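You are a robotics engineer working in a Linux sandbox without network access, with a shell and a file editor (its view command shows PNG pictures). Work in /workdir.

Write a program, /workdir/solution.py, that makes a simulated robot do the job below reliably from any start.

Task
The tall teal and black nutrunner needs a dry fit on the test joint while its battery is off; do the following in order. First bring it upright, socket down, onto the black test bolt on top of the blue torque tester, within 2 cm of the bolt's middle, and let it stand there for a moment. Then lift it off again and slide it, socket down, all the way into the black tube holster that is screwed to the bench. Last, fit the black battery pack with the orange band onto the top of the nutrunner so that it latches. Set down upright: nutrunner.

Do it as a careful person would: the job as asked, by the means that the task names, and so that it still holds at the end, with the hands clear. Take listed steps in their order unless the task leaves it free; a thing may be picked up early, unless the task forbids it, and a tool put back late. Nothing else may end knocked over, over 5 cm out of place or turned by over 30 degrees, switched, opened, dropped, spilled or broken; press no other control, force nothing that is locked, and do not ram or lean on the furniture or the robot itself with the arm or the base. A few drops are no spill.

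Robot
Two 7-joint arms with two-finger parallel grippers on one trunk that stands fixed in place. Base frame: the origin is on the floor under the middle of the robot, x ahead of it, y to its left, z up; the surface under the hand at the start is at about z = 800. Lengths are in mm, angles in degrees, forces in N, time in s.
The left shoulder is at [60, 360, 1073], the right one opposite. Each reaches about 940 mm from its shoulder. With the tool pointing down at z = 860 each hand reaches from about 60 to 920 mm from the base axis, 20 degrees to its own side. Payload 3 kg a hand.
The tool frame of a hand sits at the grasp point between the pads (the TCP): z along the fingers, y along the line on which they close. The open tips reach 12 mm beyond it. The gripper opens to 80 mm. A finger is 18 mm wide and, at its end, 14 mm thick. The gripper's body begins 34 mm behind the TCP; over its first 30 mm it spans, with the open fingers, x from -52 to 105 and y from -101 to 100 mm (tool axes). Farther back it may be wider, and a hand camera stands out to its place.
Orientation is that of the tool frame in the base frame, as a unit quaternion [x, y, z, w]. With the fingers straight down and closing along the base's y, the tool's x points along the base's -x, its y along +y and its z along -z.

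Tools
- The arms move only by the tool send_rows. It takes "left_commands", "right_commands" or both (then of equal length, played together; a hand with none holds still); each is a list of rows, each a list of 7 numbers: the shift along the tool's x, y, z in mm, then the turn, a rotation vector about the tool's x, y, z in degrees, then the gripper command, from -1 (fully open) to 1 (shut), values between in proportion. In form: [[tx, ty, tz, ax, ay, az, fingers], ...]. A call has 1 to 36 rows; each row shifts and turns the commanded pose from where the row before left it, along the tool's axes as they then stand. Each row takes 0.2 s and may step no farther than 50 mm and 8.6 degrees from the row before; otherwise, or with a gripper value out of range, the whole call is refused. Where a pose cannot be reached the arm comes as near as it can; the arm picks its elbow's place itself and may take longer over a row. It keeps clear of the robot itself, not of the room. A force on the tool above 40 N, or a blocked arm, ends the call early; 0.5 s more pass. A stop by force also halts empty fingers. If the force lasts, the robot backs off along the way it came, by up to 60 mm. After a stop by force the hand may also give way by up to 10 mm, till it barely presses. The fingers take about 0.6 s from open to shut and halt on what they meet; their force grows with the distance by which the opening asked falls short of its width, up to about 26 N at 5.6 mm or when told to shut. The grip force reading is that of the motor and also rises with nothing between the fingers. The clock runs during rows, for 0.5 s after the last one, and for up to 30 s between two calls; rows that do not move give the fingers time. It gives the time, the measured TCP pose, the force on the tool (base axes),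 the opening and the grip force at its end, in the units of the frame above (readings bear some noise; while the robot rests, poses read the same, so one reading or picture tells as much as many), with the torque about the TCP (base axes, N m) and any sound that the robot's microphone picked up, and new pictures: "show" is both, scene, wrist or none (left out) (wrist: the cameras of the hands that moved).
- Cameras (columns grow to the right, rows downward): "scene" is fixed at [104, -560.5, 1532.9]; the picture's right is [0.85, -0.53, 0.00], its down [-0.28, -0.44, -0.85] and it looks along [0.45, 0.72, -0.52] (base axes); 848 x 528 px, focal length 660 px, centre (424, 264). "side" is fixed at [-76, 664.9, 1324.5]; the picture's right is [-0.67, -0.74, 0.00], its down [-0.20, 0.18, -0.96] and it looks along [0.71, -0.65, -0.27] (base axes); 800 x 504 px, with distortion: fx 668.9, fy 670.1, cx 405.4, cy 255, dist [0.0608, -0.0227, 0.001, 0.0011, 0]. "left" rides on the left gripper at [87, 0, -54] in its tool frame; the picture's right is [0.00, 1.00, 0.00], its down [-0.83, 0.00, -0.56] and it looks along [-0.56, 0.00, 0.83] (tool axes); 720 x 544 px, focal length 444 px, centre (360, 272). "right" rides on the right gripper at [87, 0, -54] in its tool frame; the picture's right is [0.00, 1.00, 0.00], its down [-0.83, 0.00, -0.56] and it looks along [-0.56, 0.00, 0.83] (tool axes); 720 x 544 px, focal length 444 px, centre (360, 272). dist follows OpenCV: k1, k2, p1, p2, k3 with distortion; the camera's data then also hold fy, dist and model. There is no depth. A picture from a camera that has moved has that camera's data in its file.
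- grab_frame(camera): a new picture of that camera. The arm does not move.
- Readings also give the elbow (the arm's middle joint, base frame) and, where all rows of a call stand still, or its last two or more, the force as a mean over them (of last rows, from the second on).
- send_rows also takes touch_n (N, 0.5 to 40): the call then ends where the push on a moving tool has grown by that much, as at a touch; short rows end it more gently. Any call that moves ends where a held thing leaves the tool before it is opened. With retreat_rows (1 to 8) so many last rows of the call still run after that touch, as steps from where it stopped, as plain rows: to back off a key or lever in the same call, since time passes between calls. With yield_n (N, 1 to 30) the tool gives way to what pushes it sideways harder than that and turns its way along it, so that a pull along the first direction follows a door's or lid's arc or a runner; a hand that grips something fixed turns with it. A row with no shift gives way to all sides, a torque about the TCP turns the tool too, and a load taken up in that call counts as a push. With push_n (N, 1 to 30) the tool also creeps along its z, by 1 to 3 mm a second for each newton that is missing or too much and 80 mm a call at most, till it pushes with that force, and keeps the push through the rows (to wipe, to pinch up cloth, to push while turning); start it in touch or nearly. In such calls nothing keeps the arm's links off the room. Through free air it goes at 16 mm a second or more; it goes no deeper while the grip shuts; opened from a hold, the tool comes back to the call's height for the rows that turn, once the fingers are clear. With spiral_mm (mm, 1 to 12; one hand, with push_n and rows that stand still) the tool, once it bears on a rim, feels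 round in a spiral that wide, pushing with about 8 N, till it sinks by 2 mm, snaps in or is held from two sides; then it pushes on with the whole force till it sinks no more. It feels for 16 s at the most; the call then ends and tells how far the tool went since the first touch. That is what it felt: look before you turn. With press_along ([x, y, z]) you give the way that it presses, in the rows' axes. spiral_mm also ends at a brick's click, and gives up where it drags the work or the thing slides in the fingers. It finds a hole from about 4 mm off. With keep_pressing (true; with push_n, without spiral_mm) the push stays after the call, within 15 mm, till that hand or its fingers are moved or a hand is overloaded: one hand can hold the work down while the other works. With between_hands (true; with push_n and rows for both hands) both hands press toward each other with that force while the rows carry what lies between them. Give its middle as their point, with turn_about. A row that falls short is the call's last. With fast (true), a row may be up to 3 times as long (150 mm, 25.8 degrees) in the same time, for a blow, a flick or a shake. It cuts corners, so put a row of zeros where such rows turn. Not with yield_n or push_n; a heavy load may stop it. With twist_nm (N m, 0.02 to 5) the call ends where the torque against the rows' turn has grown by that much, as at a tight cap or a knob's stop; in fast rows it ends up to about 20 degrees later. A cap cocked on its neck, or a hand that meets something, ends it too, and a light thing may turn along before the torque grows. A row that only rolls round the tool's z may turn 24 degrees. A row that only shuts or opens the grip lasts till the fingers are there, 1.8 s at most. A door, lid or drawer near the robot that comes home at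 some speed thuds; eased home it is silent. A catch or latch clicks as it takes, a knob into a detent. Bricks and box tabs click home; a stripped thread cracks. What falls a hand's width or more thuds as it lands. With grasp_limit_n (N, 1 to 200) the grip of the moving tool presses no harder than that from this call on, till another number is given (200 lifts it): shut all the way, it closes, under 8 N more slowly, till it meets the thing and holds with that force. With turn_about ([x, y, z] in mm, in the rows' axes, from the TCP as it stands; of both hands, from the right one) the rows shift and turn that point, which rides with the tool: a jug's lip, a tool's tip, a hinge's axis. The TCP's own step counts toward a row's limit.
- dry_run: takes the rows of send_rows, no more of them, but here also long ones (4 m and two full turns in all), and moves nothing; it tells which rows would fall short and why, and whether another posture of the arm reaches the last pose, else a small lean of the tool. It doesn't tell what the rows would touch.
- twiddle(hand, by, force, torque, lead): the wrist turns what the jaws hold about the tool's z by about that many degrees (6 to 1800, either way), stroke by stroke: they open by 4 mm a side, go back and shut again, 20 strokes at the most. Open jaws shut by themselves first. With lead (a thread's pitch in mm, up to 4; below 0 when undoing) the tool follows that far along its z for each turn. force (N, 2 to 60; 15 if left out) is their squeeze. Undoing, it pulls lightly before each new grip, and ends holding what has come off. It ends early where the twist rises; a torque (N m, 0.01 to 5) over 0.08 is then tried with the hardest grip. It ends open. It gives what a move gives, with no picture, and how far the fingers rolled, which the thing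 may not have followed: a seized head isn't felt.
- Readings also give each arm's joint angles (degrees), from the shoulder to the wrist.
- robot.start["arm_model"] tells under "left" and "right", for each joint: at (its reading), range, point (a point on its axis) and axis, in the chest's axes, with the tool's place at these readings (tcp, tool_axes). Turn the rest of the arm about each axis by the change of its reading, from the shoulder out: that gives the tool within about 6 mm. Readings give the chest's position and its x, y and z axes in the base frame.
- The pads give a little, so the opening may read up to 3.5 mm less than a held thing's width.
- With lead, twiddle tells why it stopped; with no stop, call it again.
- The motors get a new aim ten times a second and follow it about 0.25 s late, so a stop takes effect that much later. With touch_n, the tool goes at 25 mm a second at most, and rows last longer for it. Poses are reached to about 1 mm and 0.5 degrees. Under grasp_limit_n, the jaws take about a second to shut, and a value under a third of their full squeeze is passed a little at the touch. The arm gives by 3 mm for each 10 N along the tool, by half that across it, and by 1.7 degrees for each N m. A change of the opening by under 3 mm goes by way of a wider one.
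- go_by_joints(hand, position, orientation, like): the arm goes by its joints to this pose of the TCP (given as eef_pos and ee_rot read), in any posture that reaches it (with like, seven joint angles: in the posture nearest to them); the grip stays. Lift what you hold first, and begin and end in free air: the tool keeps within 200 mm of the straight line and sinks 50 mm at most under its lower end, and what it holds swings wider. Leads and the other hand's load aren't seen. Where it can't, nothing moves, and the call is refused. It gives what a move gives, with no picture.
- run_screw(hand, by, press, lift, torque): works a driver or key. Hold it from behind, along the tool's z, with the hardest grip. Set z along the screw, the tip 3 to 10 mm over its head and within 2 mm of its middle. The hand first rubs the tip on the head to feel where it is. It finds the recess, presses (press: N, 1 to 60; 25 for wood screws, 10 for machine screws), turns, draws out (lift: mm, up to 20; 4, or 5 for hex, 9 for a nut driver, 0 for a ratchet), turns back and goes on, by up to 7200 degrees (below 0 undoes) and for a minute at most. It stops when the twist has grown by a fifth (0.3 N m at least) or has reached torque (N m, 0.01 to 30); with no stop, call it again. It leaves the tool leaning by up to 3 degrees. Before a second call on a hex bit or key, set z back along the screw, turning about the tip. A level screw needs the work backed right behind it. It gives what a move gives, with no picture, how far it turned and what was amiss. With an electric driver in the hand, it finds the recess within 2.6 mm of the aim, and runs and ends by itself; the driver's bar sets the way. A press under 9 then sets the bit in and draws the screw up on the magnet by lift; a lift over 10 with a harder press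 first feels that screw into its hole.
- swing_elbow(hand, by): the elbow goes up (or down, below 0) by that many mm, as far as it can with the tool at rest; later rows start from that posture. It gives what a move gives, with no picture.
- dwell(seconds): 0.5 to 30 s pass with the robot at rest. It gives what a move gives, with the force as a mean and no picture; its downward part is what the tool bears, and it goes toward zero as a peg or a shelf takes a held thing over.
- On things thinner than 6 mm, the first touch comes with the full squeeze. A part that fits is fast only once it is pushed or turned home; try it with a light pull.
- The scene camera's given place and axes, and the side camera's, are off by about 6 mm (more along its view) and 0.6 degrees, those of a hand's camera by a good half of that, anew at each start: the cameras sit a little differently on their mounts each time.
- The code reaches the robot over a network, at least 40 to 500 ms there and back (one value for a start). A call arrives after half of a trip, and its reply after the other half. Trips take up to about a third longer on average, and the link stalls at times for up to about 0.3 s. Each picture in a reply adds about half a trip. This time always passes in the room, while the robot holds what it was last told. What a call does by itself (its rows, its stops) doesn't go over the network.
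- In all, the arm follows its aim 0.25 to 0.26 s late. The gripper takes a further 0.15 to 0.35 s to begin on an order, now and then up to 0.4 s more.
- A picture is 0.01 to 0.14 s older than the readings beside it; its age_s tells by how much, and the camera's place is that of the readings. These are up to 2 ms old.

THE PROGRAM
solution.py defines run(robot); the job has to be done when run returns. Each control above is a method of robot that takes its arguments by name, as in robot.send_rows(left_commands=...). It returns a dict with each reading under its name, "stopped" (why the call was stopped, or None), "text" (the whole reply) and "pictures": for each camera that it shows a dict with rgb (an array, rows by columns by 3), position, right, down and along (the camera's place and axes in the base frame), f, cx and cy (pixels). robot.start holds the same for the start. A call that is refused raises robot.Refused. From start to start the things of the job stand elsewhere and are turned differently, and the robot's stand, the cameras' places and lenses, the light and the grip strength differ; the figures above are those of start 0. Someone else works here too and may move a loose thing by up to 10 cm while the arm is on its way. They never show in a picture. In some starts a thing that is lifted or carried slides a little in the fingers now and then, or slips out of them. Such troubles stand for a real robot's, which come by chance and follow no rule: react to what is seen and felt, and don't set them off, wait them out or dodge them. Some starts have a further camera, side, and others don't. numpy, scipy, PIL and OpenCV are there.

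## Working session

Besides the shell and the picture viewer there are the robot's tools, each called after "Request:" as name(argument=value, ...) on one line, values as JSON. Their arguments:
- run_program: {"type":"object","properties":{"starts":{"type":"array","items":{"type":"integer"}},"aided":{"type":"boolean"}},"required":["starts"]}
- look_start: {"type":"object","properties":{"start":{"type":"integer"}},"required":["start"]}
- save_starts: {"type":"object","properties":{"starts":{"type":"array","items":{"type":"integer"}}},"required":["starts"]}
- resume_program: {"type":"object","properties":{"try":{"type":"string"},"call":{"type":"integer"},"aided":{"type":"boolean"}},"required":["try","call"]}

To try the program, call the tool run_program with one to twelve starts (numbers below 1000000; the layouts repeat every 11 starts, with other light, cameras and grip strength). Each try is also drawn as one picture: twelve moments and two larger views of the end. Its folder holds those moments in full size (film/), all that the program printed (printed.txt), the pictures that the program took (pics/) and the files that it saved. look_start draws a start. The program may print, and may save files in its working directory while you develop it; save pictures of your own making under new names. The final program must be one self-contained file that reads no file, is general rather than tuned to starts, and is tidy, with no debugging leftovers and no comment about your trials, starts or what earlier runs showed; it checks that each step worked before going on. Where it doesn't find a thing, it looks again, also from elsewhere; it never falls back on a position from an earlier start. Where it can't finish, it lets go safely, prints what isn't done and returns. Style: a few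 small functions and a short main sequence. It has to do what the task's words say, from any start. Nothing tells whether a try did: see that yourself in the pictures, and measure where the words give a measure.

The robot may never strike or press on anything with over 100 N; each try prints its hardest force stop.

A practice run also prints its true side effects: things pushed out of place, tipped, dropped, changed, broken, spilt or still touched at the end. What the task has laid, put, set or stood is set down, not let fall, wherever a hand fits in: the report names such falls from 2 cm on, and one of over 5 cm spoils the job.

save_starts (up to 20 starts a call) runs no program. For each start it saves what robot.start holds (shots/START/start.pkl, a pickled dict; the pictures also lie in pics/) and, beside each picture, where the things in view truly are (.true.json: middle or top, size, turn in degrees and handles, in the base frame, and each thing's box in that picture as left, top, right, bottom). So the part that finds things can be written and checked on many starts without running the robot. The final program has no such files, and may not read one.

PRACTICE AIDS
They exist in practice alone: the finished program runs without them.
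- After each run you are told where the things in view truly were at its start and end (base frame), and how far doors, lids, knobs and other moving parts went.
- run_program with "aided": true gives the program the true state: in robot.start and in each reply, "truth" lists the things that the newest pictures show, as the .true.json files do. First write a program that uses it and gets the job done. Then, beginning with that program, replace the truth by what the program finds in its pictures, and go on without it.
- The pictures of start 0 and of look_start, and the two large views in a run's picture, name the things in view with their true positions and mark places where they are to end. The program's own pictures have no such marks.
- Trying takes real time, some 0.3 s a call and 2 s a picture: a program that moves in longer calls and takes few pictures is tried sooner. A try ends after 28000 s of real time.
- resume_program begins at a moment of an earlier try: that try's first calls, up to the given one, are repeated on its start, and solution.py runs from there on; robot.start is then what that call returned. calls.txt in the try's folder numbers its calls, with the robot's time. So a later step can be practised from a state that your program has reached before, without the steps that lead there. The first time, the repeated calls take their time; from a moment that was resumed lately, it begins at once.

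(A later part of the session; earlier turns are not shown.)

View /workdir/pics/a.png

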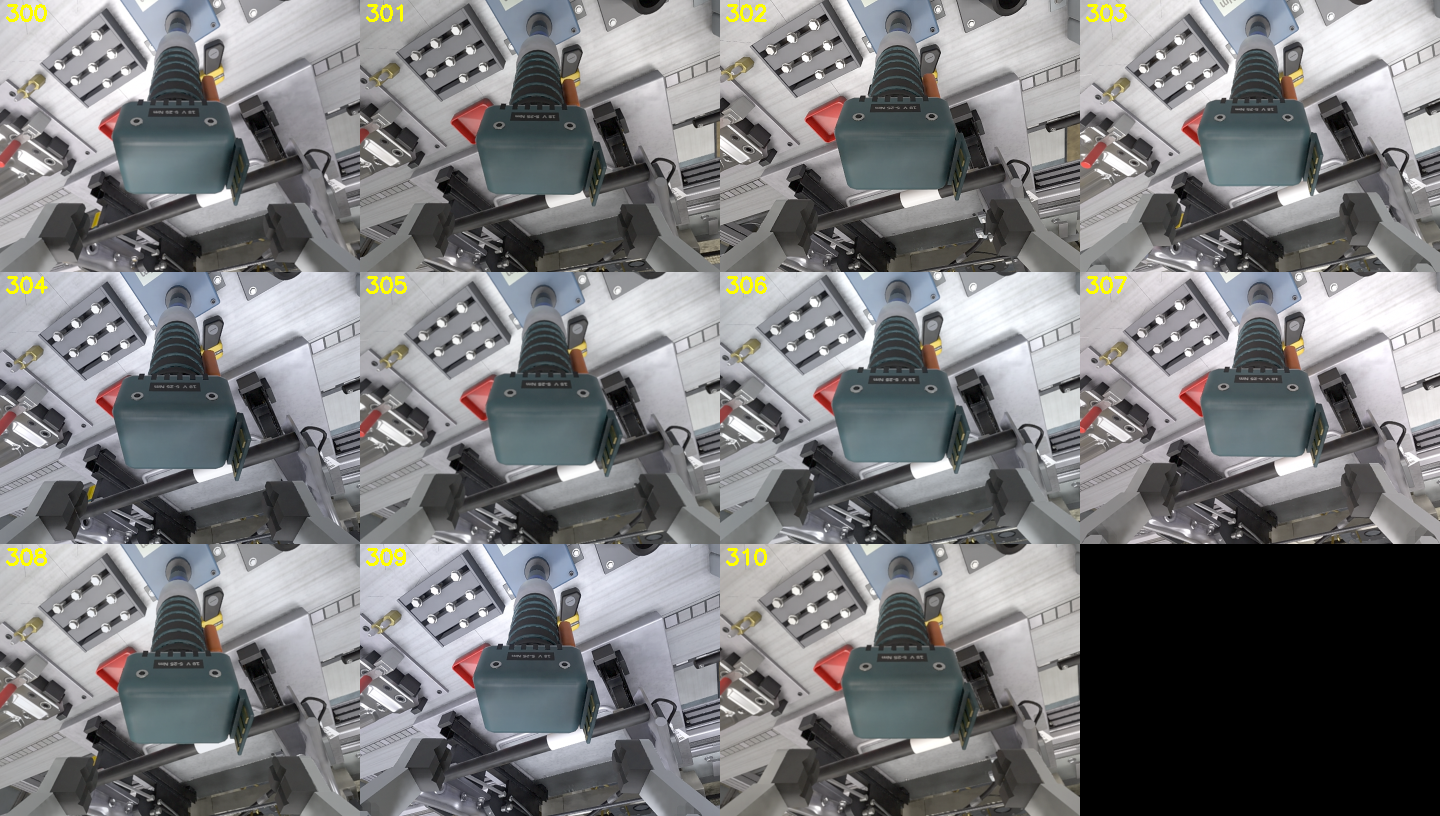

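View /workdir/runs/078_start305/film.png

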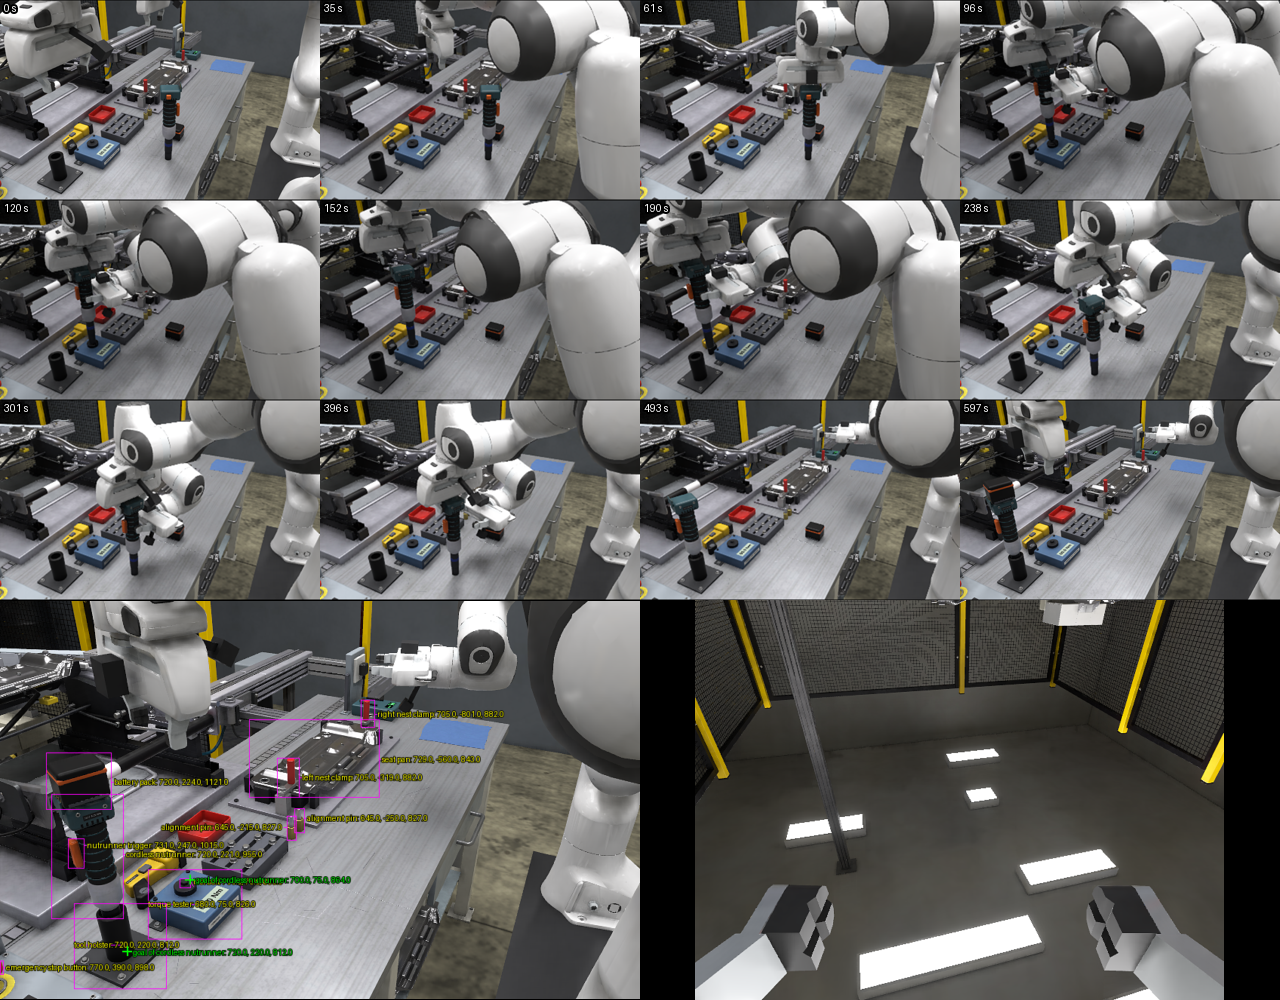

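Request:
run_program(starts=[4101,4102,4103,4104,4105,4106,4107,4108,4109,4110,4111])

```text
start 4101: the program ran to its end; ended at 377 s after 155 calls; force stops 0; side effects: none; picture: runs/079_start4101/film.png
truly, at the start (base frame, mm): cordless nutrunner middle [543.0, 344.0, 940.0], turned -151.0 degrees; torque tester middle [730.0, 125.0, 826.0], turned -90.0 degrees; tool holster top [770.0, 270.0, 812.0], turned -90.0 degrees; direction switch middle [514.0, 335.0, 1062.0], slid to 0.0 (shut 0.0, open 12.0); nutrunner trigger middle [556.0, 320.0, 1000.0], slid to -0.0 (shut 0.0, open 6.0); pallet switch middle [725.0, 455.0, 882.0], turned to 0.0 degrees (shut 0.0, open 90.0); slide switch middle [725.0, 545.0, 882.0], turned to 0.0 degrees (shut 0.0, open 90.0); emergency stop button middle [820.0, 440.0, 898.0], slid to 0.0 (shut 0.0, open 8.0)
truly, at the end (base frame, mm): cordless nutrunner middle [771.0, 271.0, 954.0], turned -23.0 degrees; torque tester middle [730.0, 125.0, 826.0], turned -90.0 degrees; tool holster top [770.0, 270.0, 812.0], turned -90.0 degrees; battery pack middle [772.0, 273.0, 1120.0], turned -23.0 degrees; direction switch middle [797.0, 255.0, 1076.0], slid to 0.0 (shut 0.0, open 12.0); nutrunner trigger middle [782.0, 297.0, 1014.0], slid to -0.0 (shut 0.0, open 6.0); seat pan middle [779.0, -510.0, 843.0], turned -90.0 degrees; left nest clamp middle [755.0, -270.0, 882.0], turned to 0.0 degrees (shut 0.0, open 100.0); pallet switch middle [725.0, 455.0, 882.0], turned to 0.0 degrees (shut 0.0, open 90.0); emergency stop button middle [820.0, 440.0, 898.0], slid to 0.0 (shut 0.0, open 8.0); test bolt middle [750.0, 125.0, 856.0], turned to -0.0 degrees (shut 0.0, open 790.0); alignment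 pin middle [695.0, -200.0, 827.0], turned -70.0 degrees
truly, parts that move: direction switch slides from 0 (shut) to 12 (open) mm: 0 at the start, 0 to 0.1 on the way, 0 at the end; nutrunner trigger slides from 0 (shut) to 6 (open) mm: -0 at the start, -0 to -0 on the way, -0 at the end; pallet switch turns from 0 (shut) to 90 (open) degrees: 0 at the start, 0 to 0 on the way, 0 at the end; slide switch turns from 0 (shut) to 90 (open) degrees: 0 at the start, 0 to 0 on the way, 0 at the end; emergency stop button slides from 0 (shut) to 8 (open) mm: 0 at the start, 0 to 0 on the way, 0 at the end; left nest clamp turns from 0 (shut) to 100 (open) degrees: 0 at the start, 0 to 0 on the way, 0 at the end; test bolt turns from 0 (shut) to 790 (open) degrees: 0 at the start, 0 to 0 on the way, -0 at the end; scanner trigger slides from 0 (shut) to 4 (open) mm: -0 at the start, -0 to -0 on the way, -0 at the end

start 4102: the program ran to its end; ended at 433 s after 157 calls; force stops 0; side effects: none; picture: runs/079_start4102/film.png
truly, at the start (base frame, mm): cordless nutrunner middle [586.0, 94.0, 940.0], turned -107.0 degrees; torque tester middle [680.0, 75.0, 826.0], turned -90.0 degrees; tool holster top [720.0, 220.0, 812.0], turned -90.0 degrees; nutrunner trigger middle [612.0, 86.0, 1000.0], slid to -0.0 (shut 0.0, open 6.0); left nest clamp middle [705.0, -319.0, 882.0], turned to 0.0 degrees (shut 0.0, open 100.0); pallet switch middle [675.0, 405.0, 882.0], turned to 0.0 degrees (shut 0.0, open 90.0); flange bolt middle [645.0, -135.0, 826.0], turned -44.0 degrees; slide switch middle [675.0, 495.0, 882.0], turned to 0.0 degrees (shut 0.0, open 90.0); flange bolt middle [680.0, -135.0, 826.0], turned 25.0 degrees; alignment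 pin middle [645.0, -215.0, 827.0], turned -90.0 degrees; alignment pin middle [645.0, -250.0, 827.0], turned -70.0 degrees; flange bolt middle [645.0, -90.0, 826.0], turned -67.0 degrees; emergency stop button middle [770.0, 390.0, 898.0], slid to 0.0 (shut 0.0, open 8.0); flange bolt middle [680.0, -90.0, 826.0], turned 2.0 degrees; battery pack middle [480.0, -150.0, 826.0], turned -90.0 degrees; flange bolt middle [715.0, -90.0, 826.0], turned 71.0 degrees
truly, at the end (base frame, mm): cordless nutrunner middle [721.0, 221.0, 954.0], turned -23.0 degrees; torque tester middle [680.0, 75.0, 826.0], turned -90.0 degrees; tool holster top [720.0, 220.0, 812.0], turned -90.0 degrees; battery pack middle [722.0, 222.0, 1120.0], turned -22.0 degrees; direction switch middle [747.0, 205.0, 1076.0], slid to 0.1 (shut 0.0, open 12.0); nutrunner trigger middle [732.0, 246.0, 1013.0], slid to -0.0 (shut 0.0, open 6.0); left nest clamp middle [705.0, -319.0, 882.0], turned to 0.0 degrees (shut 0.0, open 100.0); seat pan middle [729.0, -560.0, 843.0], turned -90.0 degrees; alignment pin middle [645.0, -250.0, 827.0], turned -70.0 degrees; pallet switch middle [675.0, 405.0, 882.0], turned to 0.0 degrees (shut 0.0, open 90.0); alignment pin middle [645.0, -215.0, 827.0], turned -90.0 degrees; test bolt middle [700.0, 75.0, 856.0], turned to 0.0 degrees (shut 0.0, open 790.0); emergency stop button middle [770.0, 390.0, 898.0], slid to 0.0 (shut 0.0, open 8.0); right nest clamp middle [705.0, -801.0, 882.0], turned to 0.0 degrees (shut 0.0, open 100.0)
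truly, parts that move: nutrunner trigger slides from 0 (shut) to 6 (open) mm: -0 at the start, -0 to -0 on the way, -0 at the end; left nest clamp turns from 0 (shut) to 100 (open) degrees: 0 at the start, 0 to 0 on the way, 0 at the end; pallet switch turns from 0 (shut) to 90 (open) degrees: 0 at the start, 0 to 0 on the way, 0 at the end; slide switch turns from 0 (shut) to 90 (open) degrees: 0 at the start, 0 to 0 on the way, 0 at the end; emergency stop button slides from 0 (shut) to 8 (open) mm: 0 at the start, 0 to 0 on the way, 0 at the end; clamp switch turns from 0 (shut) to 90 (open) degrees: 0 at the start, 0 to 0 on the way, 0 at the end; reset button slides from 0 (shut) to 4 (open) mm: -0 at the start, -0 to -0 on the way, -0 at the end; right nest clamp turns from 0 (shut) to 100 (open) degrees: 0 at the start, 0 to 0 on the way, 0 at the end

start 4103: the program ran to its end; ended at 347 s after 147 calls; force stops 0; side effects: none; picture: runs/079_start4103/film.png
truly, at the start (base frame, mm): cordless nutrunner middle [418.0, 140.0, 940.0], turned -103.0 degrees; torque tester middle [680.0, 75.0, 826.0], turned -90.0 degrees; tool holster top [720.0, 220.0, 812.0], turned -90.0 degrees; direction switch middle [405.0, 113.0, 1062.0], slid to 0.0 (shut 0.0, open 12.0); nutrunner trigger middle [444.0, 134.0, 1000.0], slid to -0.0 (shut 0.0, open 6.0); pallet switch middle [675.0, 405.0, 882.0], turned to 0.0 degrees (shut 0.0, open 90.0)
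truly, at the end (base frame, mm): cordless nutrunner middle [721.0, 220.0, 955.0], turned -24.0 degrees; torque tester middle [680.0, 75.0, 826.0], turned -90.0 degrees; tool holster top [720.0, 220.0, 812.0], turned -90.0 degrees; battery pack middle [723.0, 221.0, 1121.0], turned -24.0 degrees; direction switch middle [747.0, 204.0, 1077.0], slid to 0.2 (shut 0.0, open 12.0); nutrunner trigger middle [733.0, 245.0, 1015.0], slid to -0.0 (shut 0.0, open 6.0); left nest clamp middle [705.0, -320.0, 882.0], turned to 0.0 degrees (shut 0.0, open 100.0); seat pan middle [729.0, -560.0, 843.0], turned -90.0 degrees; alignment pin middle [645.0, -250.0, 827.0], turned -70.0 degrees; pallet switch middle [675.0, 405.0, 882.0], turned to 0.0 degrees (shut 0.0, open 90.0); alignment pin middle [645.0, -215.0, 827.0], turned -90.0 degrees; emergency stop button middle [770.0, 390.0, 898.0], slid to 0.0 (shut 0.0, open 8.0); test bolt middle [700.0, 75.0, 856.0], turned to 0.0 degrees (shut 0.0, open 790.0); right nest clamp middle [705.0, -801.0, 882.0], turned to 0.0 degrees (shut 0.0, open 100.0)
truly, parts that move: direction switch slides from 0 (shut) to 12 (open) mm: 0 at the start, 0 to 0.2 on the way, 0.2 at the end; nutrunner trigger slides from 0 (shut) to 6 (open) mm: -0 at the start, -0 to -0 on the way, -0 at the end; pallet switch turns from 0 (shut) to 90 (open) degrees: 0 at the start, 0 to 0 on the way, 0 at the end; left nest clamp turns from 0 (shut) to 100 (open) degrees: 0 at the start, 0 to 0 on the way, 0 at the end; right nest clamp turns from 0 (shut) to 100 (open) degrees: 0 at the start, 0 to 0 on the way, 0 at the end; test bolt turns from 0 (shut) to 790 (open) degrees: 0 at the start, 0 to 0 on the way, 0 at the end; emergency stop button slides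 from 0 (shut) to 8 (open) mm: 0 at the start, 0 to 0 on the way, 0 at the end; scanner trigger slides from 0 (shut) to 4 (open) mm: -0 at the start, -0 to -0 on the way, -0 at the end

start 4104: the program ran to its end; ended at 534 s after 199 calls; force stops 0; side effects: none; picture: runs/079_start4104/film.png
truly, at the start (base frame, mm): cordless nutrunner middle [606.0, 155.0, 940.0], turned -34.0 degrees; torque tester middle [680.0, 125.0, 826.0], turned -90.0 degrees; tool holster top [720.0, 270.0, 812.0], turned -90.0 degrees; direction switch middle [627.0, 134.0, 1062.0], slid to 0.0 (shut 0.0, open 12.0); nutrunner trigger middle [621.0, 177.0, 1000.0], slid to -0.0 (shut 0.0, open 6.0); pallet switch middle [675.0, 455.0, 882.0], turned to 0.0 degrees (shut 0.0, open 90.0); emergency stop button middle [770.0, 440.0, 898.0], slid to 0.0 (shut 0.0, open 8.0); slide switch middle [675.0, 545.0, 882.0], turned to 0.0 degrees (shut 0.0, open 90.0)
truly, at the end (base frame, mm): cordless nutrunner middle [720.0, 271.0, 954.0], turned -22.0 degrees; torque tester middle [680.0, 125.0, 826.0], turned -90.0 degrees; tool holster top [720.0, 270.0, 812.0], turned -90.0 degrees; battery pack middle [721.0, 273.0, 1120.0], turned -22.0 degrees; nutrunner trigger middle [731.0, 297.0, 1014.0], slid to -0.0 (shut 0.0, open 6.0); seat pan middle [729.0, -510.0, 843.0], turned -90.0 degrees; left nest clamp middle [705.0, -270.0, 882.0], turned to 0.0 degrees (shut 0.0, open 100.0); right nest clamp middle [705.0, -751.0, 882.0], turned to 0.0 degrees (shut 0.0, open 100.0); pallet switch middle [675.0, 455.0, 882.0], turned to 0.0 degrees (shut 0.0, open 90.0); emergency stop button middle [770.0, 440.0, 898.0], slid to 0.0 (shut 0.0, open 8.0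); test bolt middle [700.0, 125.0, 856.0], turned to -0.0 degrees (shut 0.0, open 790.0); alignment pin middle [645.0, -200.0, 827.0], turned -70.0 degrees
truly, parts that move: direction switch slides from 0 (shut) to 12 (open) mm: 0 at the start, 0 to 0.5 on the way, 0.3 at the end; nutrunner trigger slides from 0 (shut) to 6 (open) mm: -0 at the start, -0 to -0 on the way, -0 at the end; pallet switch turns from 0 (shut) to 90 (open) degrees: 0 at the start, 0 to 0 on the way, 0 at the end; emergency stop button slides from 0 (shut) to 8 (open) mm: 0 at the start, 0 to 0 on the way, 0 at the end; slide switch turns from 0 (shut) to 90 (open) degrees: 0 at the start, 0 to 0 on the way, 0 at the end; left nest clamp turns from 0 (shut) to 100 (open) degrees: 0 at the start, 0 to 0 on the way, 0 at the end; right nest clamp turns from 0 (shut) to 100 (open) degrees: 0 at the start, 0 to 0 on the way, 0 at the end; test bolt turns from 0 (shut) to 790 (open) degrees: 0 at the start, 0 to 0 on the way, -0 at the end
Trouble: the battery slipped out of the left hand.
Trouble: the battery slipped out of the left hand.

start 4105: the program ran to its end; ended at 376 s after 144 calls; force stops 0; side effects: none; picture: runs/079_start4105/film.png
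truly, at the start (base frame, mm): cordless nutrunner middle [357.0, 190.0, 940.0], turned 133.0 degrees; torque tester middle [630.0, 75.0, 826.0], turned -90.0 degrees; tool holster top [670.0, 220.0, 812.0], turned -90.0 degrees; direction switch middle [341.0, 216.0, 1062.0], slid to 0.0 (shut 0.0, open 12.0); nutrunner trigger middle [337.0, 172.0, 1000.0], slid to -0.0 (shut 0.0, open 6.0); pallet switch middle [625.0, 405.0, 882.0], turned to 0.0 degrees (shut 0.0, open 90.0); slide switch middle [625.0, 495.0, 882.0], turned to 0.0 degrees (shut 0.0, open 90.0); emergency stop button middle [720.0, 390.0, 898.0], slid to 0.0 (shut 0.0, open 8.0)
truly, at the end (base frame, mm): cordless nutrunner middle [671.0, 221.0, 954.0], turned -23.0 degrees; torque tester middle [630.0, 75.0, 826.0], turned -90.0 degrees; tool holster top [670.0, 220.0, 812.0], turned -90.0 degrees; battery pack middle [672.0, 223.0, 1120.0], turned -23.0 degrees; direction switch middle [697.0, 205.0, 1076.0], slid to 0.1 (shut 0.0, open 12.0); nutrunner trigger middle [682.0, 247.0, 1013.0], slid to -0.0 (shut 0.0, open 6.0); left nest clamp middle [655.0, -320.0, 882.0], turned to 0.0 degrees (shut 0.0, open 100.0); seat pan middle [679.0, -560.0, 843.0], turned -90.0 degrees; alignment pin middle [595.0, -250.0, 827.0], turned -70.0 degrees; pallet switch middle [625.0, 405.0, 882.0], turned to 0.0 degrees (shut 0.0, open 90.0); alignment pin middle [595.0, -215.0, 827.0], turned -90.0 degrees; right nest clamp middle [655.0, -801.0, 882.0], turned to 0.0 degrees (shut 0.0, open 100.0); emergency stop button middle [720.0, 390.0, 898.0], slid to 0.0 (shut 0.0, open 8.0); test bolt middle [650.0, 75.0, 856.0], turned to 0.0 degrees (shut 0.0, open 790.0)
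truly, parts that move: direction switch slides from 0 (shut) to 12 (open) mm: 0 at the start, 0 to 0.2 on the way, 0.1 at the end; nutrunner trigger slides from 0 (shut) to 6 (open) mm: -0 at the start, -0 to -0 on the way, -0 at the end; pallet switch turns from 0 (shut) to 90 (open) degrees: 0 at the start, 0 to 0 on the way, 0 at the end; slide switch turns from 0 (shut) to 90 (open) degrees: 0 at the start, 0 to 0 on the way, 0 at the end; emergency stop button slides from 0 (shut) to 8 (open) mm: 0 at the start, 0 to 0 on the way, 0 at the end; left nest clamp turns from 0 (shut) to 100 (open) degrees: 0 at the start, 0 to 0 on the way, 0 at the end; right nest clamp turns from 0 (shut) to 100 (open) degrees: 0 at the start, 0 to 0 on the way, 0 at the end; test bolt turns from 0 (shut) to 790 (open) degrees: 0 at the start, 0 to 0 on the way, 0 at the end

start 4106: the program ran to its end; ended at 352 s after 149 calls; force stops 0; side effects: none; picture: runs/079_start4106/film.png
truly, at the start (base frame, mm): cordless nutrunner middle [489.0, 30.0, 940.0], turned 113.0 degrees; torque tester middle [730.0, 75.0, 826.0], turned -90.0 degrees; tool holster top [770.0, 220.0, 812.0], turned -90.0 degrees; direction switch middle [483.0, 59.0, 1062.0], slid to 0.0 (shut 0.0, open 12.0); nutrunner trigger middle [464.0, 19.0, 1000.0], slid to -0.0 (shut 0.0, open 6.0)
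truly, at the end (base frame, mm): cordless nutrunner middle [770.0, 222.0, 956.0], turned -25.0 degrees; torque tester middle [730.0, 75.0, 826.0], turned -90.0 degrees; tool holster top [770.0, 220.0, 812.0], turned -90.0 degrees; battery pack middle [771.0, 224.0, 1122.0], turned -25.0 degrees; direction switch middle [795.0, 205.0, 1078.0], slid to 0.0 (shut 0.0, open 12.0); nutrunner trigger middle [782.0, 247.0, 1015.0], slid to -0.0 (shut 0.0, open 6.0); left nest clamp middle [755.0, -319.0, 882.0], turned to 0.0 degrees (shut 0.0, open 100.0); seat pan middle [779.0, -560.0, 843.0], turned -90.0 degrees; pallet switch middle [725.0, 405.0, 882.0], turned to 0.0 degrees (shut 0.0, open 90.0); alignment pin middle [695.0, -250.0, 827.0], turned -70.0 degrees; emergency stop button middle [820.0, 390.0, 898.0], slid to 0.0 (shut 0.0, open 8.0); test bolt middle [750.0, 75.0, 856.0], turned to 0.0 degrees (shut 0.0, open 790.0); alignment pin middle [695.0, -215.0, 827.0], turned -90.0 degrees
truly, parts that move: direction switch slides from 0 (shut) to 12 (open) mm: 0 at the start, 0 to 0.1 on the way, 0 at the end; nutrunner trigger slides from 0 (shut) to 6 (open) mm: -0 at the start, -0 to -0 on the way, -0 at the end; left nest clamp turns from 0 (shut) to 100 (open) degrees: 0 at the start, 0 to 0 on the way, 0 at the end; right nest clamp turns from 0 (shut) to 100 (open) degrees: 0 at the start, 0 to 0 on the way, 0 at the end; test bolt turns from 0 (shut) to 790 (open) degrees: 0 at the start, 0 to 0 on the way, 0 at the end; pallet switch turns from 0 (shut) to 90 (open) degrees: 0 at the start, 0 to 0 on the way, 0 at the end; emergency stop button slides from 0 (shut) to 8 (open) mm: 0 at the start, 0 to 0 on the way, 0 at the end; scanner trigger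 slides from 0 (shut) to 4 (open) mm: -0 at the start, -0 to -0 on the way, -0 at the end

start 4107: the program ran to its end; ended at 419 s after 171 calls; force stops 0; side effects: none; picture: runs/079_start4107/film.png
truly, at the start (base frame, mm): cordless nutrunner middle [399.0, 296.0, 940.0], turned -179.0 degrees; torque tester middle [680.0, 125.0, 826.0], turned -90.0 degrees; tool holster top [720.0, 270.0, 812.0], turned -90.0 degrees; direction switch middle [369.0, 302.0, 1062.0], slid to 0.0 (shut 0.0, open 12.0); nutrunner trigger middle [399.0, 269.0, 1000.0], slid to -0.0 (shut 0.0, open 6.0); pallet switch middle [675.0, 455.0, 882.0], turned to 0.0 degrees (shut 0.0, open 90.0); slide switch middle [675.0, 545.0, 882.0], turned to 0.0 degrees (shut 0.0, open 90.0); battery pack middle [480.0, -100.0, 826.0], turned -90.0 degrees
truly, at the end (base frame, mm): cordless nutrunner middle [721.0, 270.0, 955.0], turned -22.0 degrees; torque tester middle [680.0, 125.0, 826.0], turned -90.0 degrees; tool holster top [720.0, 270.0, 812.0], turned -90.0 degrees; battery pack middle [723.0, 271.0, 1121.0], turned -22.0 degrees; direction switch middle [748.0, 255.0, 1076.0], slid to 0.1 (shut 0.0, open 12.0); nutrunner trigger middle [732.0, 296.0, 1014.0], slid to -0.0 (shut 0.0, open 6.0); seat pan middle [729.0, -510.0, 843.0], turned -90.0 degrees; left nest clamp middle [705.0, -269.0, 882.0], turned to 0.0 degrees (shut 0.0, open 100.0); right nest clamp middle [705.0, -751.0, 882.0], turned to 0.0 degrees (shut 0.0, open 100.0); pallet switch middle [675.0, 455.0, 882.0], turned to 0.0 degrees (shut 0.0, open 90.0); test bolt middle [700.0, 125.0, 856.0], turned to 0.0 degrees (shut 0.0, open 790.0); emergency stop button middle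 [770.0, 440.0, 898.0], slid to 0.0 (shut 0.0, open 8.0); alignment pin middle [645.0, -200.0, 827.0], turned -70.0 degrees
truly, parts that move: direction switch slides from 0 (shut) to 12 (open) mm: 0 at the start, 0 to 0.1 on the way, 0.1 at the end; nutrunner trigger slides from 0 (shut) to 6 (open) mm: -0 at the start, -0 to -0 on the way, -0 at the end; pallet switch turns from 0 (shut) to 90 (open) degrees: 0 at the start, 0 to 0 on the way, 0 at the end; slide switch turns from 0 (shut) to 90 (open) degrees: 0 at the start, 0 to 0 on the way, 0 at the end; left nest clamp turns from 0 (shut) to 100 (open) degrees: 0 at the start, 0 to 0 on the way, 0 at the end; right nest clamp turns from 0 (shut) to 100 (open) degrees: 0 at the start, 0 to 0 on the way, 0 at the end; test bolt turns from 0 (shut) to 790 (open) degrees: 0 at the start, 0 to 0 on the way, 0 at the end; emergency stop button slides from 0 (shut) to 8 (open) mm: 0 at the start, 0 to 0 on the way, 0 at the end

start 4108: the program ran to its end; ended at 587 s after 212 calls; force stops 0; side effects: none; picture: runs/079_start4108/film.png
truly, at the start (base frame, mm): cordless nutrunner middle [582.0, 83.0, 940.0], turned 170.0 degrees; torque tester middle [730.0, 125.0, 826.0], turned -90.0 degrees; tool holster top [770.0, 270.0, 812.0], turned -90.0 degrees; direction switch middle [554.0, 94.0, 1062.0], slid to 0.0 (shut 0.0, open 12.0); nutrunner trigger middle [577.0, 56.0, 1000.0], slid to -0.0 (shut 0.0, open 6.0)
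truly, at the end (base frame, mm): cordless nutrunner middle [770.0, 271.0, 955.0], turned -24.0 degrees; torque tester middle [730.0, 125.0, 826.0], turned -90.0 degrees; tool holster top [770.0, 270.0, 812.0], turned -90.0 degrees; battery pack middle [771.0, 272.0, 1121.0], turned -24.0 degrees; direction switch middle [796.0, 255.0, 1077.0], slid to 0.3 (shut 0.0, open 12.0); nutrunner trigger middle [782.0, 296.0, 1015.0], slid to -0.0 (shut 0.0, open 6.0); seat pan middle [779.0, -510.0, 843.0], turned -90.0 degrees; left nest clamp middle [755.0, -269.0, 882.0], turned to 0.0 degrees (shut 0.0, open 100.0); pallet switch middle [725.0, 455.0, 882.0], turned to 0.0 degrees (shut 0.0, open 90.0); right nest clamp middle [755.0, -751.0, 882.0], turned to 0.0 degrees (shut 0.0, open 100.0); emergency stop button middle [820.0, 440.0, 898.0], slid to 0.0 (shut 0.0, open 8.0); test bolt middle [750.0, 125.0, 856.0], turned to 0.0 degrees (shut 0.0, open 790.0); alignment pin middle [695.0, -200.0, 827.0], turned -70.0 degrees
truly, parts that move: direction switch slides from 0 (shut) to 12 (open) mm: 0 at the start, 0 to 0.3 on the way, 0.3 at the end; nutrunner trigger slides from 0 (shut) to 6 (open) mm: -0 at the start, -0 to -0 on the way, -0 at the end; left nest clamp turns from 0 (shut) to 100 (open) degrees: 0 at the start, 0 to 0 on the way, 0 at the end; right nest clamp turns from 0 (shut) to 100 (open) degrees: 0 at the start, 0 to 0 on the way, 0 at the end; test bolt turns from 0 (shut) to 790 (open) degrees: 0 at the start, 0 to 0 on the way, 0 at the end; pallet switch turns from 0 (shut) to 90 (open) degrees: 0 at the start, 0 to 0 on the way, 0 at the end; emergency stop button slides from 0 (shut) to 8 (open) mm: 0 at the start, 0 to 0 on the way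, 0 at the end; scanner trigger slides from 0 (shut) to 4 (open) mm: -0 at the start, -0 to -0 on the way, -0 at the end
Trouble: the battery slipped out of the left hand.
Trouble: the battery slipped out of the left hand.

start 4109: the program ran to its end; ended at 359 s after 150 calls; force stops 0; side effects: none; picture: runs/079_start4109/film.png
truly, at the start (base frame, mm): cordless nutrunner middle [490.0, -26.0, 940.0], turned 139.0 degrees; torque tester middle [680.0, 25.0, 826.0], turned -90.0 degrees; tool holster top [720.0, 170.0, 812.0], turned -90.0 degrees; direction switch middle [471.0, -2.0, 1062.0], slid to 0.0 (shut 0.0, open 12.0); nutrunner trigger middle [472.0, -47.0, 1000.0], slid to -0.0 (shut 0.0, open 6.0)
truly, at the end (base frame, mm): cordless nutrunner middle [721.0, 171.0, 955.0], turned -27.0 degrees; torque tester middle [680.0, 25.0, 826.0], turned -90.0 degrees; tool holster top [720.0, 170.0, 812.0], turned -90.0 degrees; battery pack middle [721.0, 174.0, 1121.0], turned -27.0 degrees; direction switch middle [745.0, 154.0, 1077.0], slid to 0.1 (shut 0.0, open 12.0); nutrunner trigger middle [733.0, 196.0, 1014.0], slid to -0.0 (shut 0.0, open 6.0); left nest clamp middle [705.0, -369.0, 882.0], turned to 0.0 degrees (shut 0.0, open 100.0); seat pan middle [729.0, -610.0, 843.0], turned -90.0 degrees; alignment pin middle [645.0, -300.0, 827.0], turned -70.0 degrees; alignment pin middle [645.0, -265.0, 827.0], turned -90.0 degrees; pallet switch middle [675.0, 355.0, 882.0], turned to 0.0 degrees (shut 0.0, open 90.0); emergency stop button middle [770.0, 340.0, 898.0], slid to 0.0 (shut 0.0, open 8.0); test bolt middle [700.0, 25.0, 856.0], turned to -0.0 degrees (shut 0.0, open 790.0); flange bolt middle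 [645.0, -185.0, 826.0], turned -44.0 degrees; flange bolt middle [680.0, -185.0, 826.0], turned 25.0 degrees
truly, parts that move: direction switch slides from 0 (shut) to 12 (open) mm: 0 at the start, 0 to 0.1 on the way, 0.1 at the end; nutrunner trigger slides from 0 (shut) to 6 (open) mm: -0 at the start, -0 to -0 on the way, -0 at the end; left nest clamp turns from 0 (shut) to 100 (open) degrees: 0 at the start, 0 to 0 on the way, 0 at the end; test bolt turns from 0 (shut) to 790 (open) degrees: 0 at the start, 0 to 0 on the way, -0 at the end; pallet switch turns from 0 (shut) to 90 (open) degrees: 0 at the start, 0 to 0 on the way, 0 at the end; emergency stop button slides from 0 (shut) to 8 (open) mm: 0 at the start, 0 to 0 on the way, 0 at the end; scanner trigger slides from 0 (shut) to 4 (open) mm: -0 at the start, -0 to -0 on the way, -0 at the end; slide switch turns from 0 (shut) to 90 (open) degrees: 0 at the start, 0 to 0 on the way, 0 at the end

start 4110: the program ran to its end; ended at 367 s after 143 calls; force stops 0; side effects: none; picture: runs/079_start4110/film.png
truly, at the start (base frame, mm): cordless nutrunner middle [444.0, 192.0, 940.0], turned -100.0 degrees; torque tester middle [680.0, 75.0, 826.0], turned -90.0 degrees; tool holster top [720.0, 220.0, 812.0], turned -90.0 degrees; direction switch middle [433.0, 164.0, 1062.0], slid to 0.0 (shut 0.0, open 12.0); nutrunner trigger middle [471.0, 187.0, 1000.0], slid to -0.0 (shut 0.0, open 6.0)
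truly, at the end (base frame, mm): cordless nutrunner middle [721.0, 221.0, 954.0], turned -22.0 degrees; torque tester middle [680.0, 75.0, 826.0], turned -90.0 degrees; tool holster top [720.0, 220.0, 812.0], turned -90.0 degrees; battery pack middle [722.0, 224.0, 1120.0], turned -22.0 degrees; direction switch middle [746.0, 206.0, 1076.0], slid to 0.1 (shut 0.0, open 12.0); nutrunner trigger middle [731.0, 247.0, 1014.0], slid to -0.0 (shut 0.0, open 6.0); left nest clamp middle [705.0, -320.0, 882.0], turned to 0.0 degrees (shut 0.0, open 100.0); seat pan middle [729.0, -560.0, 843.0], turned -90.0 degrees; alignment pin middle [645.0, -250.0, 827.0], turned -70.0 degrees; pallet switch middle [675.0, 405.0, 882.0], turned to 0.0 degrees (shut 0.0, open 90.0); alignment pin middle [645.0, -215.0, 827.0], turned -90.0 degrees; emergency stop button middle [770.0, 390.0, 898.0], slid to 0.0 (shut 0.0, open 8.0); test bolt middle [700.0, 75.0, 856.0], turned to -0.0 degrees (shut 0.0, open 790.0); right nest clamp middle [705.0, -801.0, 882.0], turned to 0.0 degrees (shut 0.0, open 100.0)
truly, parts that move: direction switch slides from 0 (shut) to 12 (open) mm: 0 at the start, 0 to 0.1 on the way, 0.1 at the end; nutrunner trigger slides from 0 (shut) to 6 (open) mm: -0 at the start, -0 to -0 on the way, -0 at the end; left nest clamp turns from 0 (shut) to 100 (open) degrees: 0 at the start, 0 to 0 on the way, 0 at the end; right nest clamp turns from 0 (shut) to 100 (open) degrees: 0 at the start, 0 to 0 on the way, 0 at the end; test bolt turns from 0 (shut) to 790 (open) degrees: 0 at the start, 0 to 0 on the way, -0 at the end; pallet switch turns from 0 (shut) to 90 (open) degrees: 0 at the start, 0 to 0 on the way, 0 at the end; emergency stop button slides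 from 0 (shut) to 8 (open) mm: 0 at the start, 0 to 0 on the way, 0 at the end; scanner trigger slides from 0 (shut) to 4 (open) mm: -0 at the start, -0 to -0 on the way, -0 at the end

start 4111: the program ran to its end; ended at 353 s after 146 calls; force stops 0; side effects: none; picture: runs/079_start4111/film.png
truly, at the start (base frame, mm): cordless nutrunner middle [450.0, -23.0, 940.0], turned 119.0 degrees; torque tester middle [680.0, 75.0, 826.0], turned -90.0 degrees; tool holster top [720.0, 220.0, 812.0], turned -90.0 degrees; direction switch middle [441.0, 6.0, 1062.0], slid to 0.0 (shut 0.0, open 12.0); nutrunner trigger middle [426.0, -36.0, 1000.0], slid to -0.0 (shut 0.0, open 6.0)
truly, at the end (base frame, mm): cordless nutrunner middle [720.0, 221.0, 955.0], turned -23.0 degrees; torque tester middle [680.0, 75.0, 826.0], turned -90.0 degrees; tool holster top [720.0, 220.0, 812.0], turned -90.0 degrees; battery pack middle [719.0, 223.0, 1121.0], turned -23.0 degrees; direction switch middle [744.0, 206.0, 1077.0], slid to 0.0 (shut 0.0, open 12.0); nutrunner trigger middle [730.0, 247.0, 1015.0], slid to -0.0 (shut 0.0, open 6.0); left nest clamp middle [705.0, -320.0, 882.0], turned to 0.0 degrees (shut 0.0, open 100.0); seat pan middle [729.0, -560.0, 843.0], turned -90.0 degrees; alignment pin middle [645.0, -250.0, 827.0], turned -70.0 degrees; pallet switch middle [675.0, 405.0, 882.0], turned to 0.0 degrees (shut 0.0, open 90.0); alignment pin middle [645.0, -215.0, 827.0], turned -90.0 degrees; emergency stop button middle [770.0, 390.0, 898.0], slid to 0.0 (shut 0.0, open 8.0); test bolt middle [700.0, 75.0, 856.0], turned to 0.0 degrees (shut 0.0, open 790.0); right nest clamp middle [705.0, -801.0, 882.0], turned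 to 0.0 degrees (shut 0.0, open 100.0)
truly, parts that move: direction switch slides from 0 (shut) to 12 (open) mm: 0 at the start, 0 to 0.1 on the way, 0 at the end; nutrunner trigger slides from 0 (shut) to 6 (open) mm: -0 at the start, -0 to -0 on the way, -0 at the end; left nest clamp turns from 0 (shut) to 100 (open) degrees: 0 at the start, 0 to 0 on the way, 0 at the end; right nest clamp turns from 0 (shut) to 100 (open) degrees: 0 at the start, 0 to 0 on the way, 0 at the end; test bolt turns from 0 (shut) to 790 (open) degrees: 0 at the start, 0 to 0 on the way, 0 at the end; pallet switch turns from 0 (shut) to 90 (open) degrees: 0 at the start, 0 to 0 on the way, 0 at the end; emergency stop button slides from 0 (shut) to 8 (open) mm: 0 at the start, 0 to 0 on the way, 0 at the end; scanner trigger slides from 0 (shut) to 4 (open) mm: -0 at the start, -0 to -0 on the way, -0 at the end
```

```bash
cd /workdir; python dev/boltcheck.py 079
```

```text
4101 089 dwell at 160.2 support 0.82 foot-bolt [ 1.5  1.1 -0.2] tilt 0.1
4102 093 dwell at 187.8 support 0.83 foot-bolt [-3.3  0.4  3.8] tilt 0.3
4103 078 dwell at 136.5 support 0.76 foot-bolt [1.6 4.  6.8] tilt 0.3
4104 094 dwell at 166.8 support 0.84 foot-bolt [-1.8 -1.9 -2.2] tilt 0.5
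4105 080 dwell at 150.4 support 0.84 foot-bolt [ 0.1 -2.9  1.5] tilt 0.2
4106 084 dwell at 148.3 support 0.83 foot-bolt [-1.9  1.2  2.5] tilt 0.3
4107 107 dwell at 194.5 support 0.82 foot-bolt [ 8.3 -3.8 -6.2] tilt 0.3
4108 090 dwell at 173.6 support 0.79 foot-bolt [-1.9  6.7  2.6] tilt 0.1
4109 087 dwell at 148.3 support 0.84 foot-bolt [-3.8  1.5  0. ] tilt 0.1
4110 079 dwell at 140.4 support 0.81 foot-bolt [-1.7  1.2  0.6] tilt 0.2
4111 080 dwell at 147.5 support 0.86 foot-bolt [ 1.1 -3.4 -2.2] tilt 0.3
```

```bash
cd /workdir; md5sum solution.py dev/final_078.py; grep -nE "DEBUG|truth|pickle|imwrite|[^._]open\(['\"f]" solution.py; tail -12 solution.py; grep -c Trouble runs/07[89]*/printed.txt | grep -v ":0"; grep -l "Not done" runs/07[89]*/printed.txt
```

```text
136c5386f57f04cd7ba32d04d183f0cd  solution.py
136c5386f57f04cd7ba32d04d183f0cd  dev/final_078.py
        clear_hand(arm, places)
    return False


def run(robot):
    arm, guard, places = Arm(robot, "left"), Arm(robot, "right"), {}
    arm.other, guard.other = guard, arm
    steps = [look_round, dry_fit, holster, fit_battery]
    while steps and achieve(steps[0], arm, places):
        steps.pop(0)
    for step in steps:
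        print(f"Not done: {step.__doc__}.")
runs/078_start302/printed.txt:1
runs/078_start304/printed.txt:1
runs/078_start305/printed.txt:2
runs/078_start307/printed.txt:1
runs/078_start310/printed.txt:1
runs/079_start4104/printed.txt:2
runs/079_start4108/printed.txt:2
```

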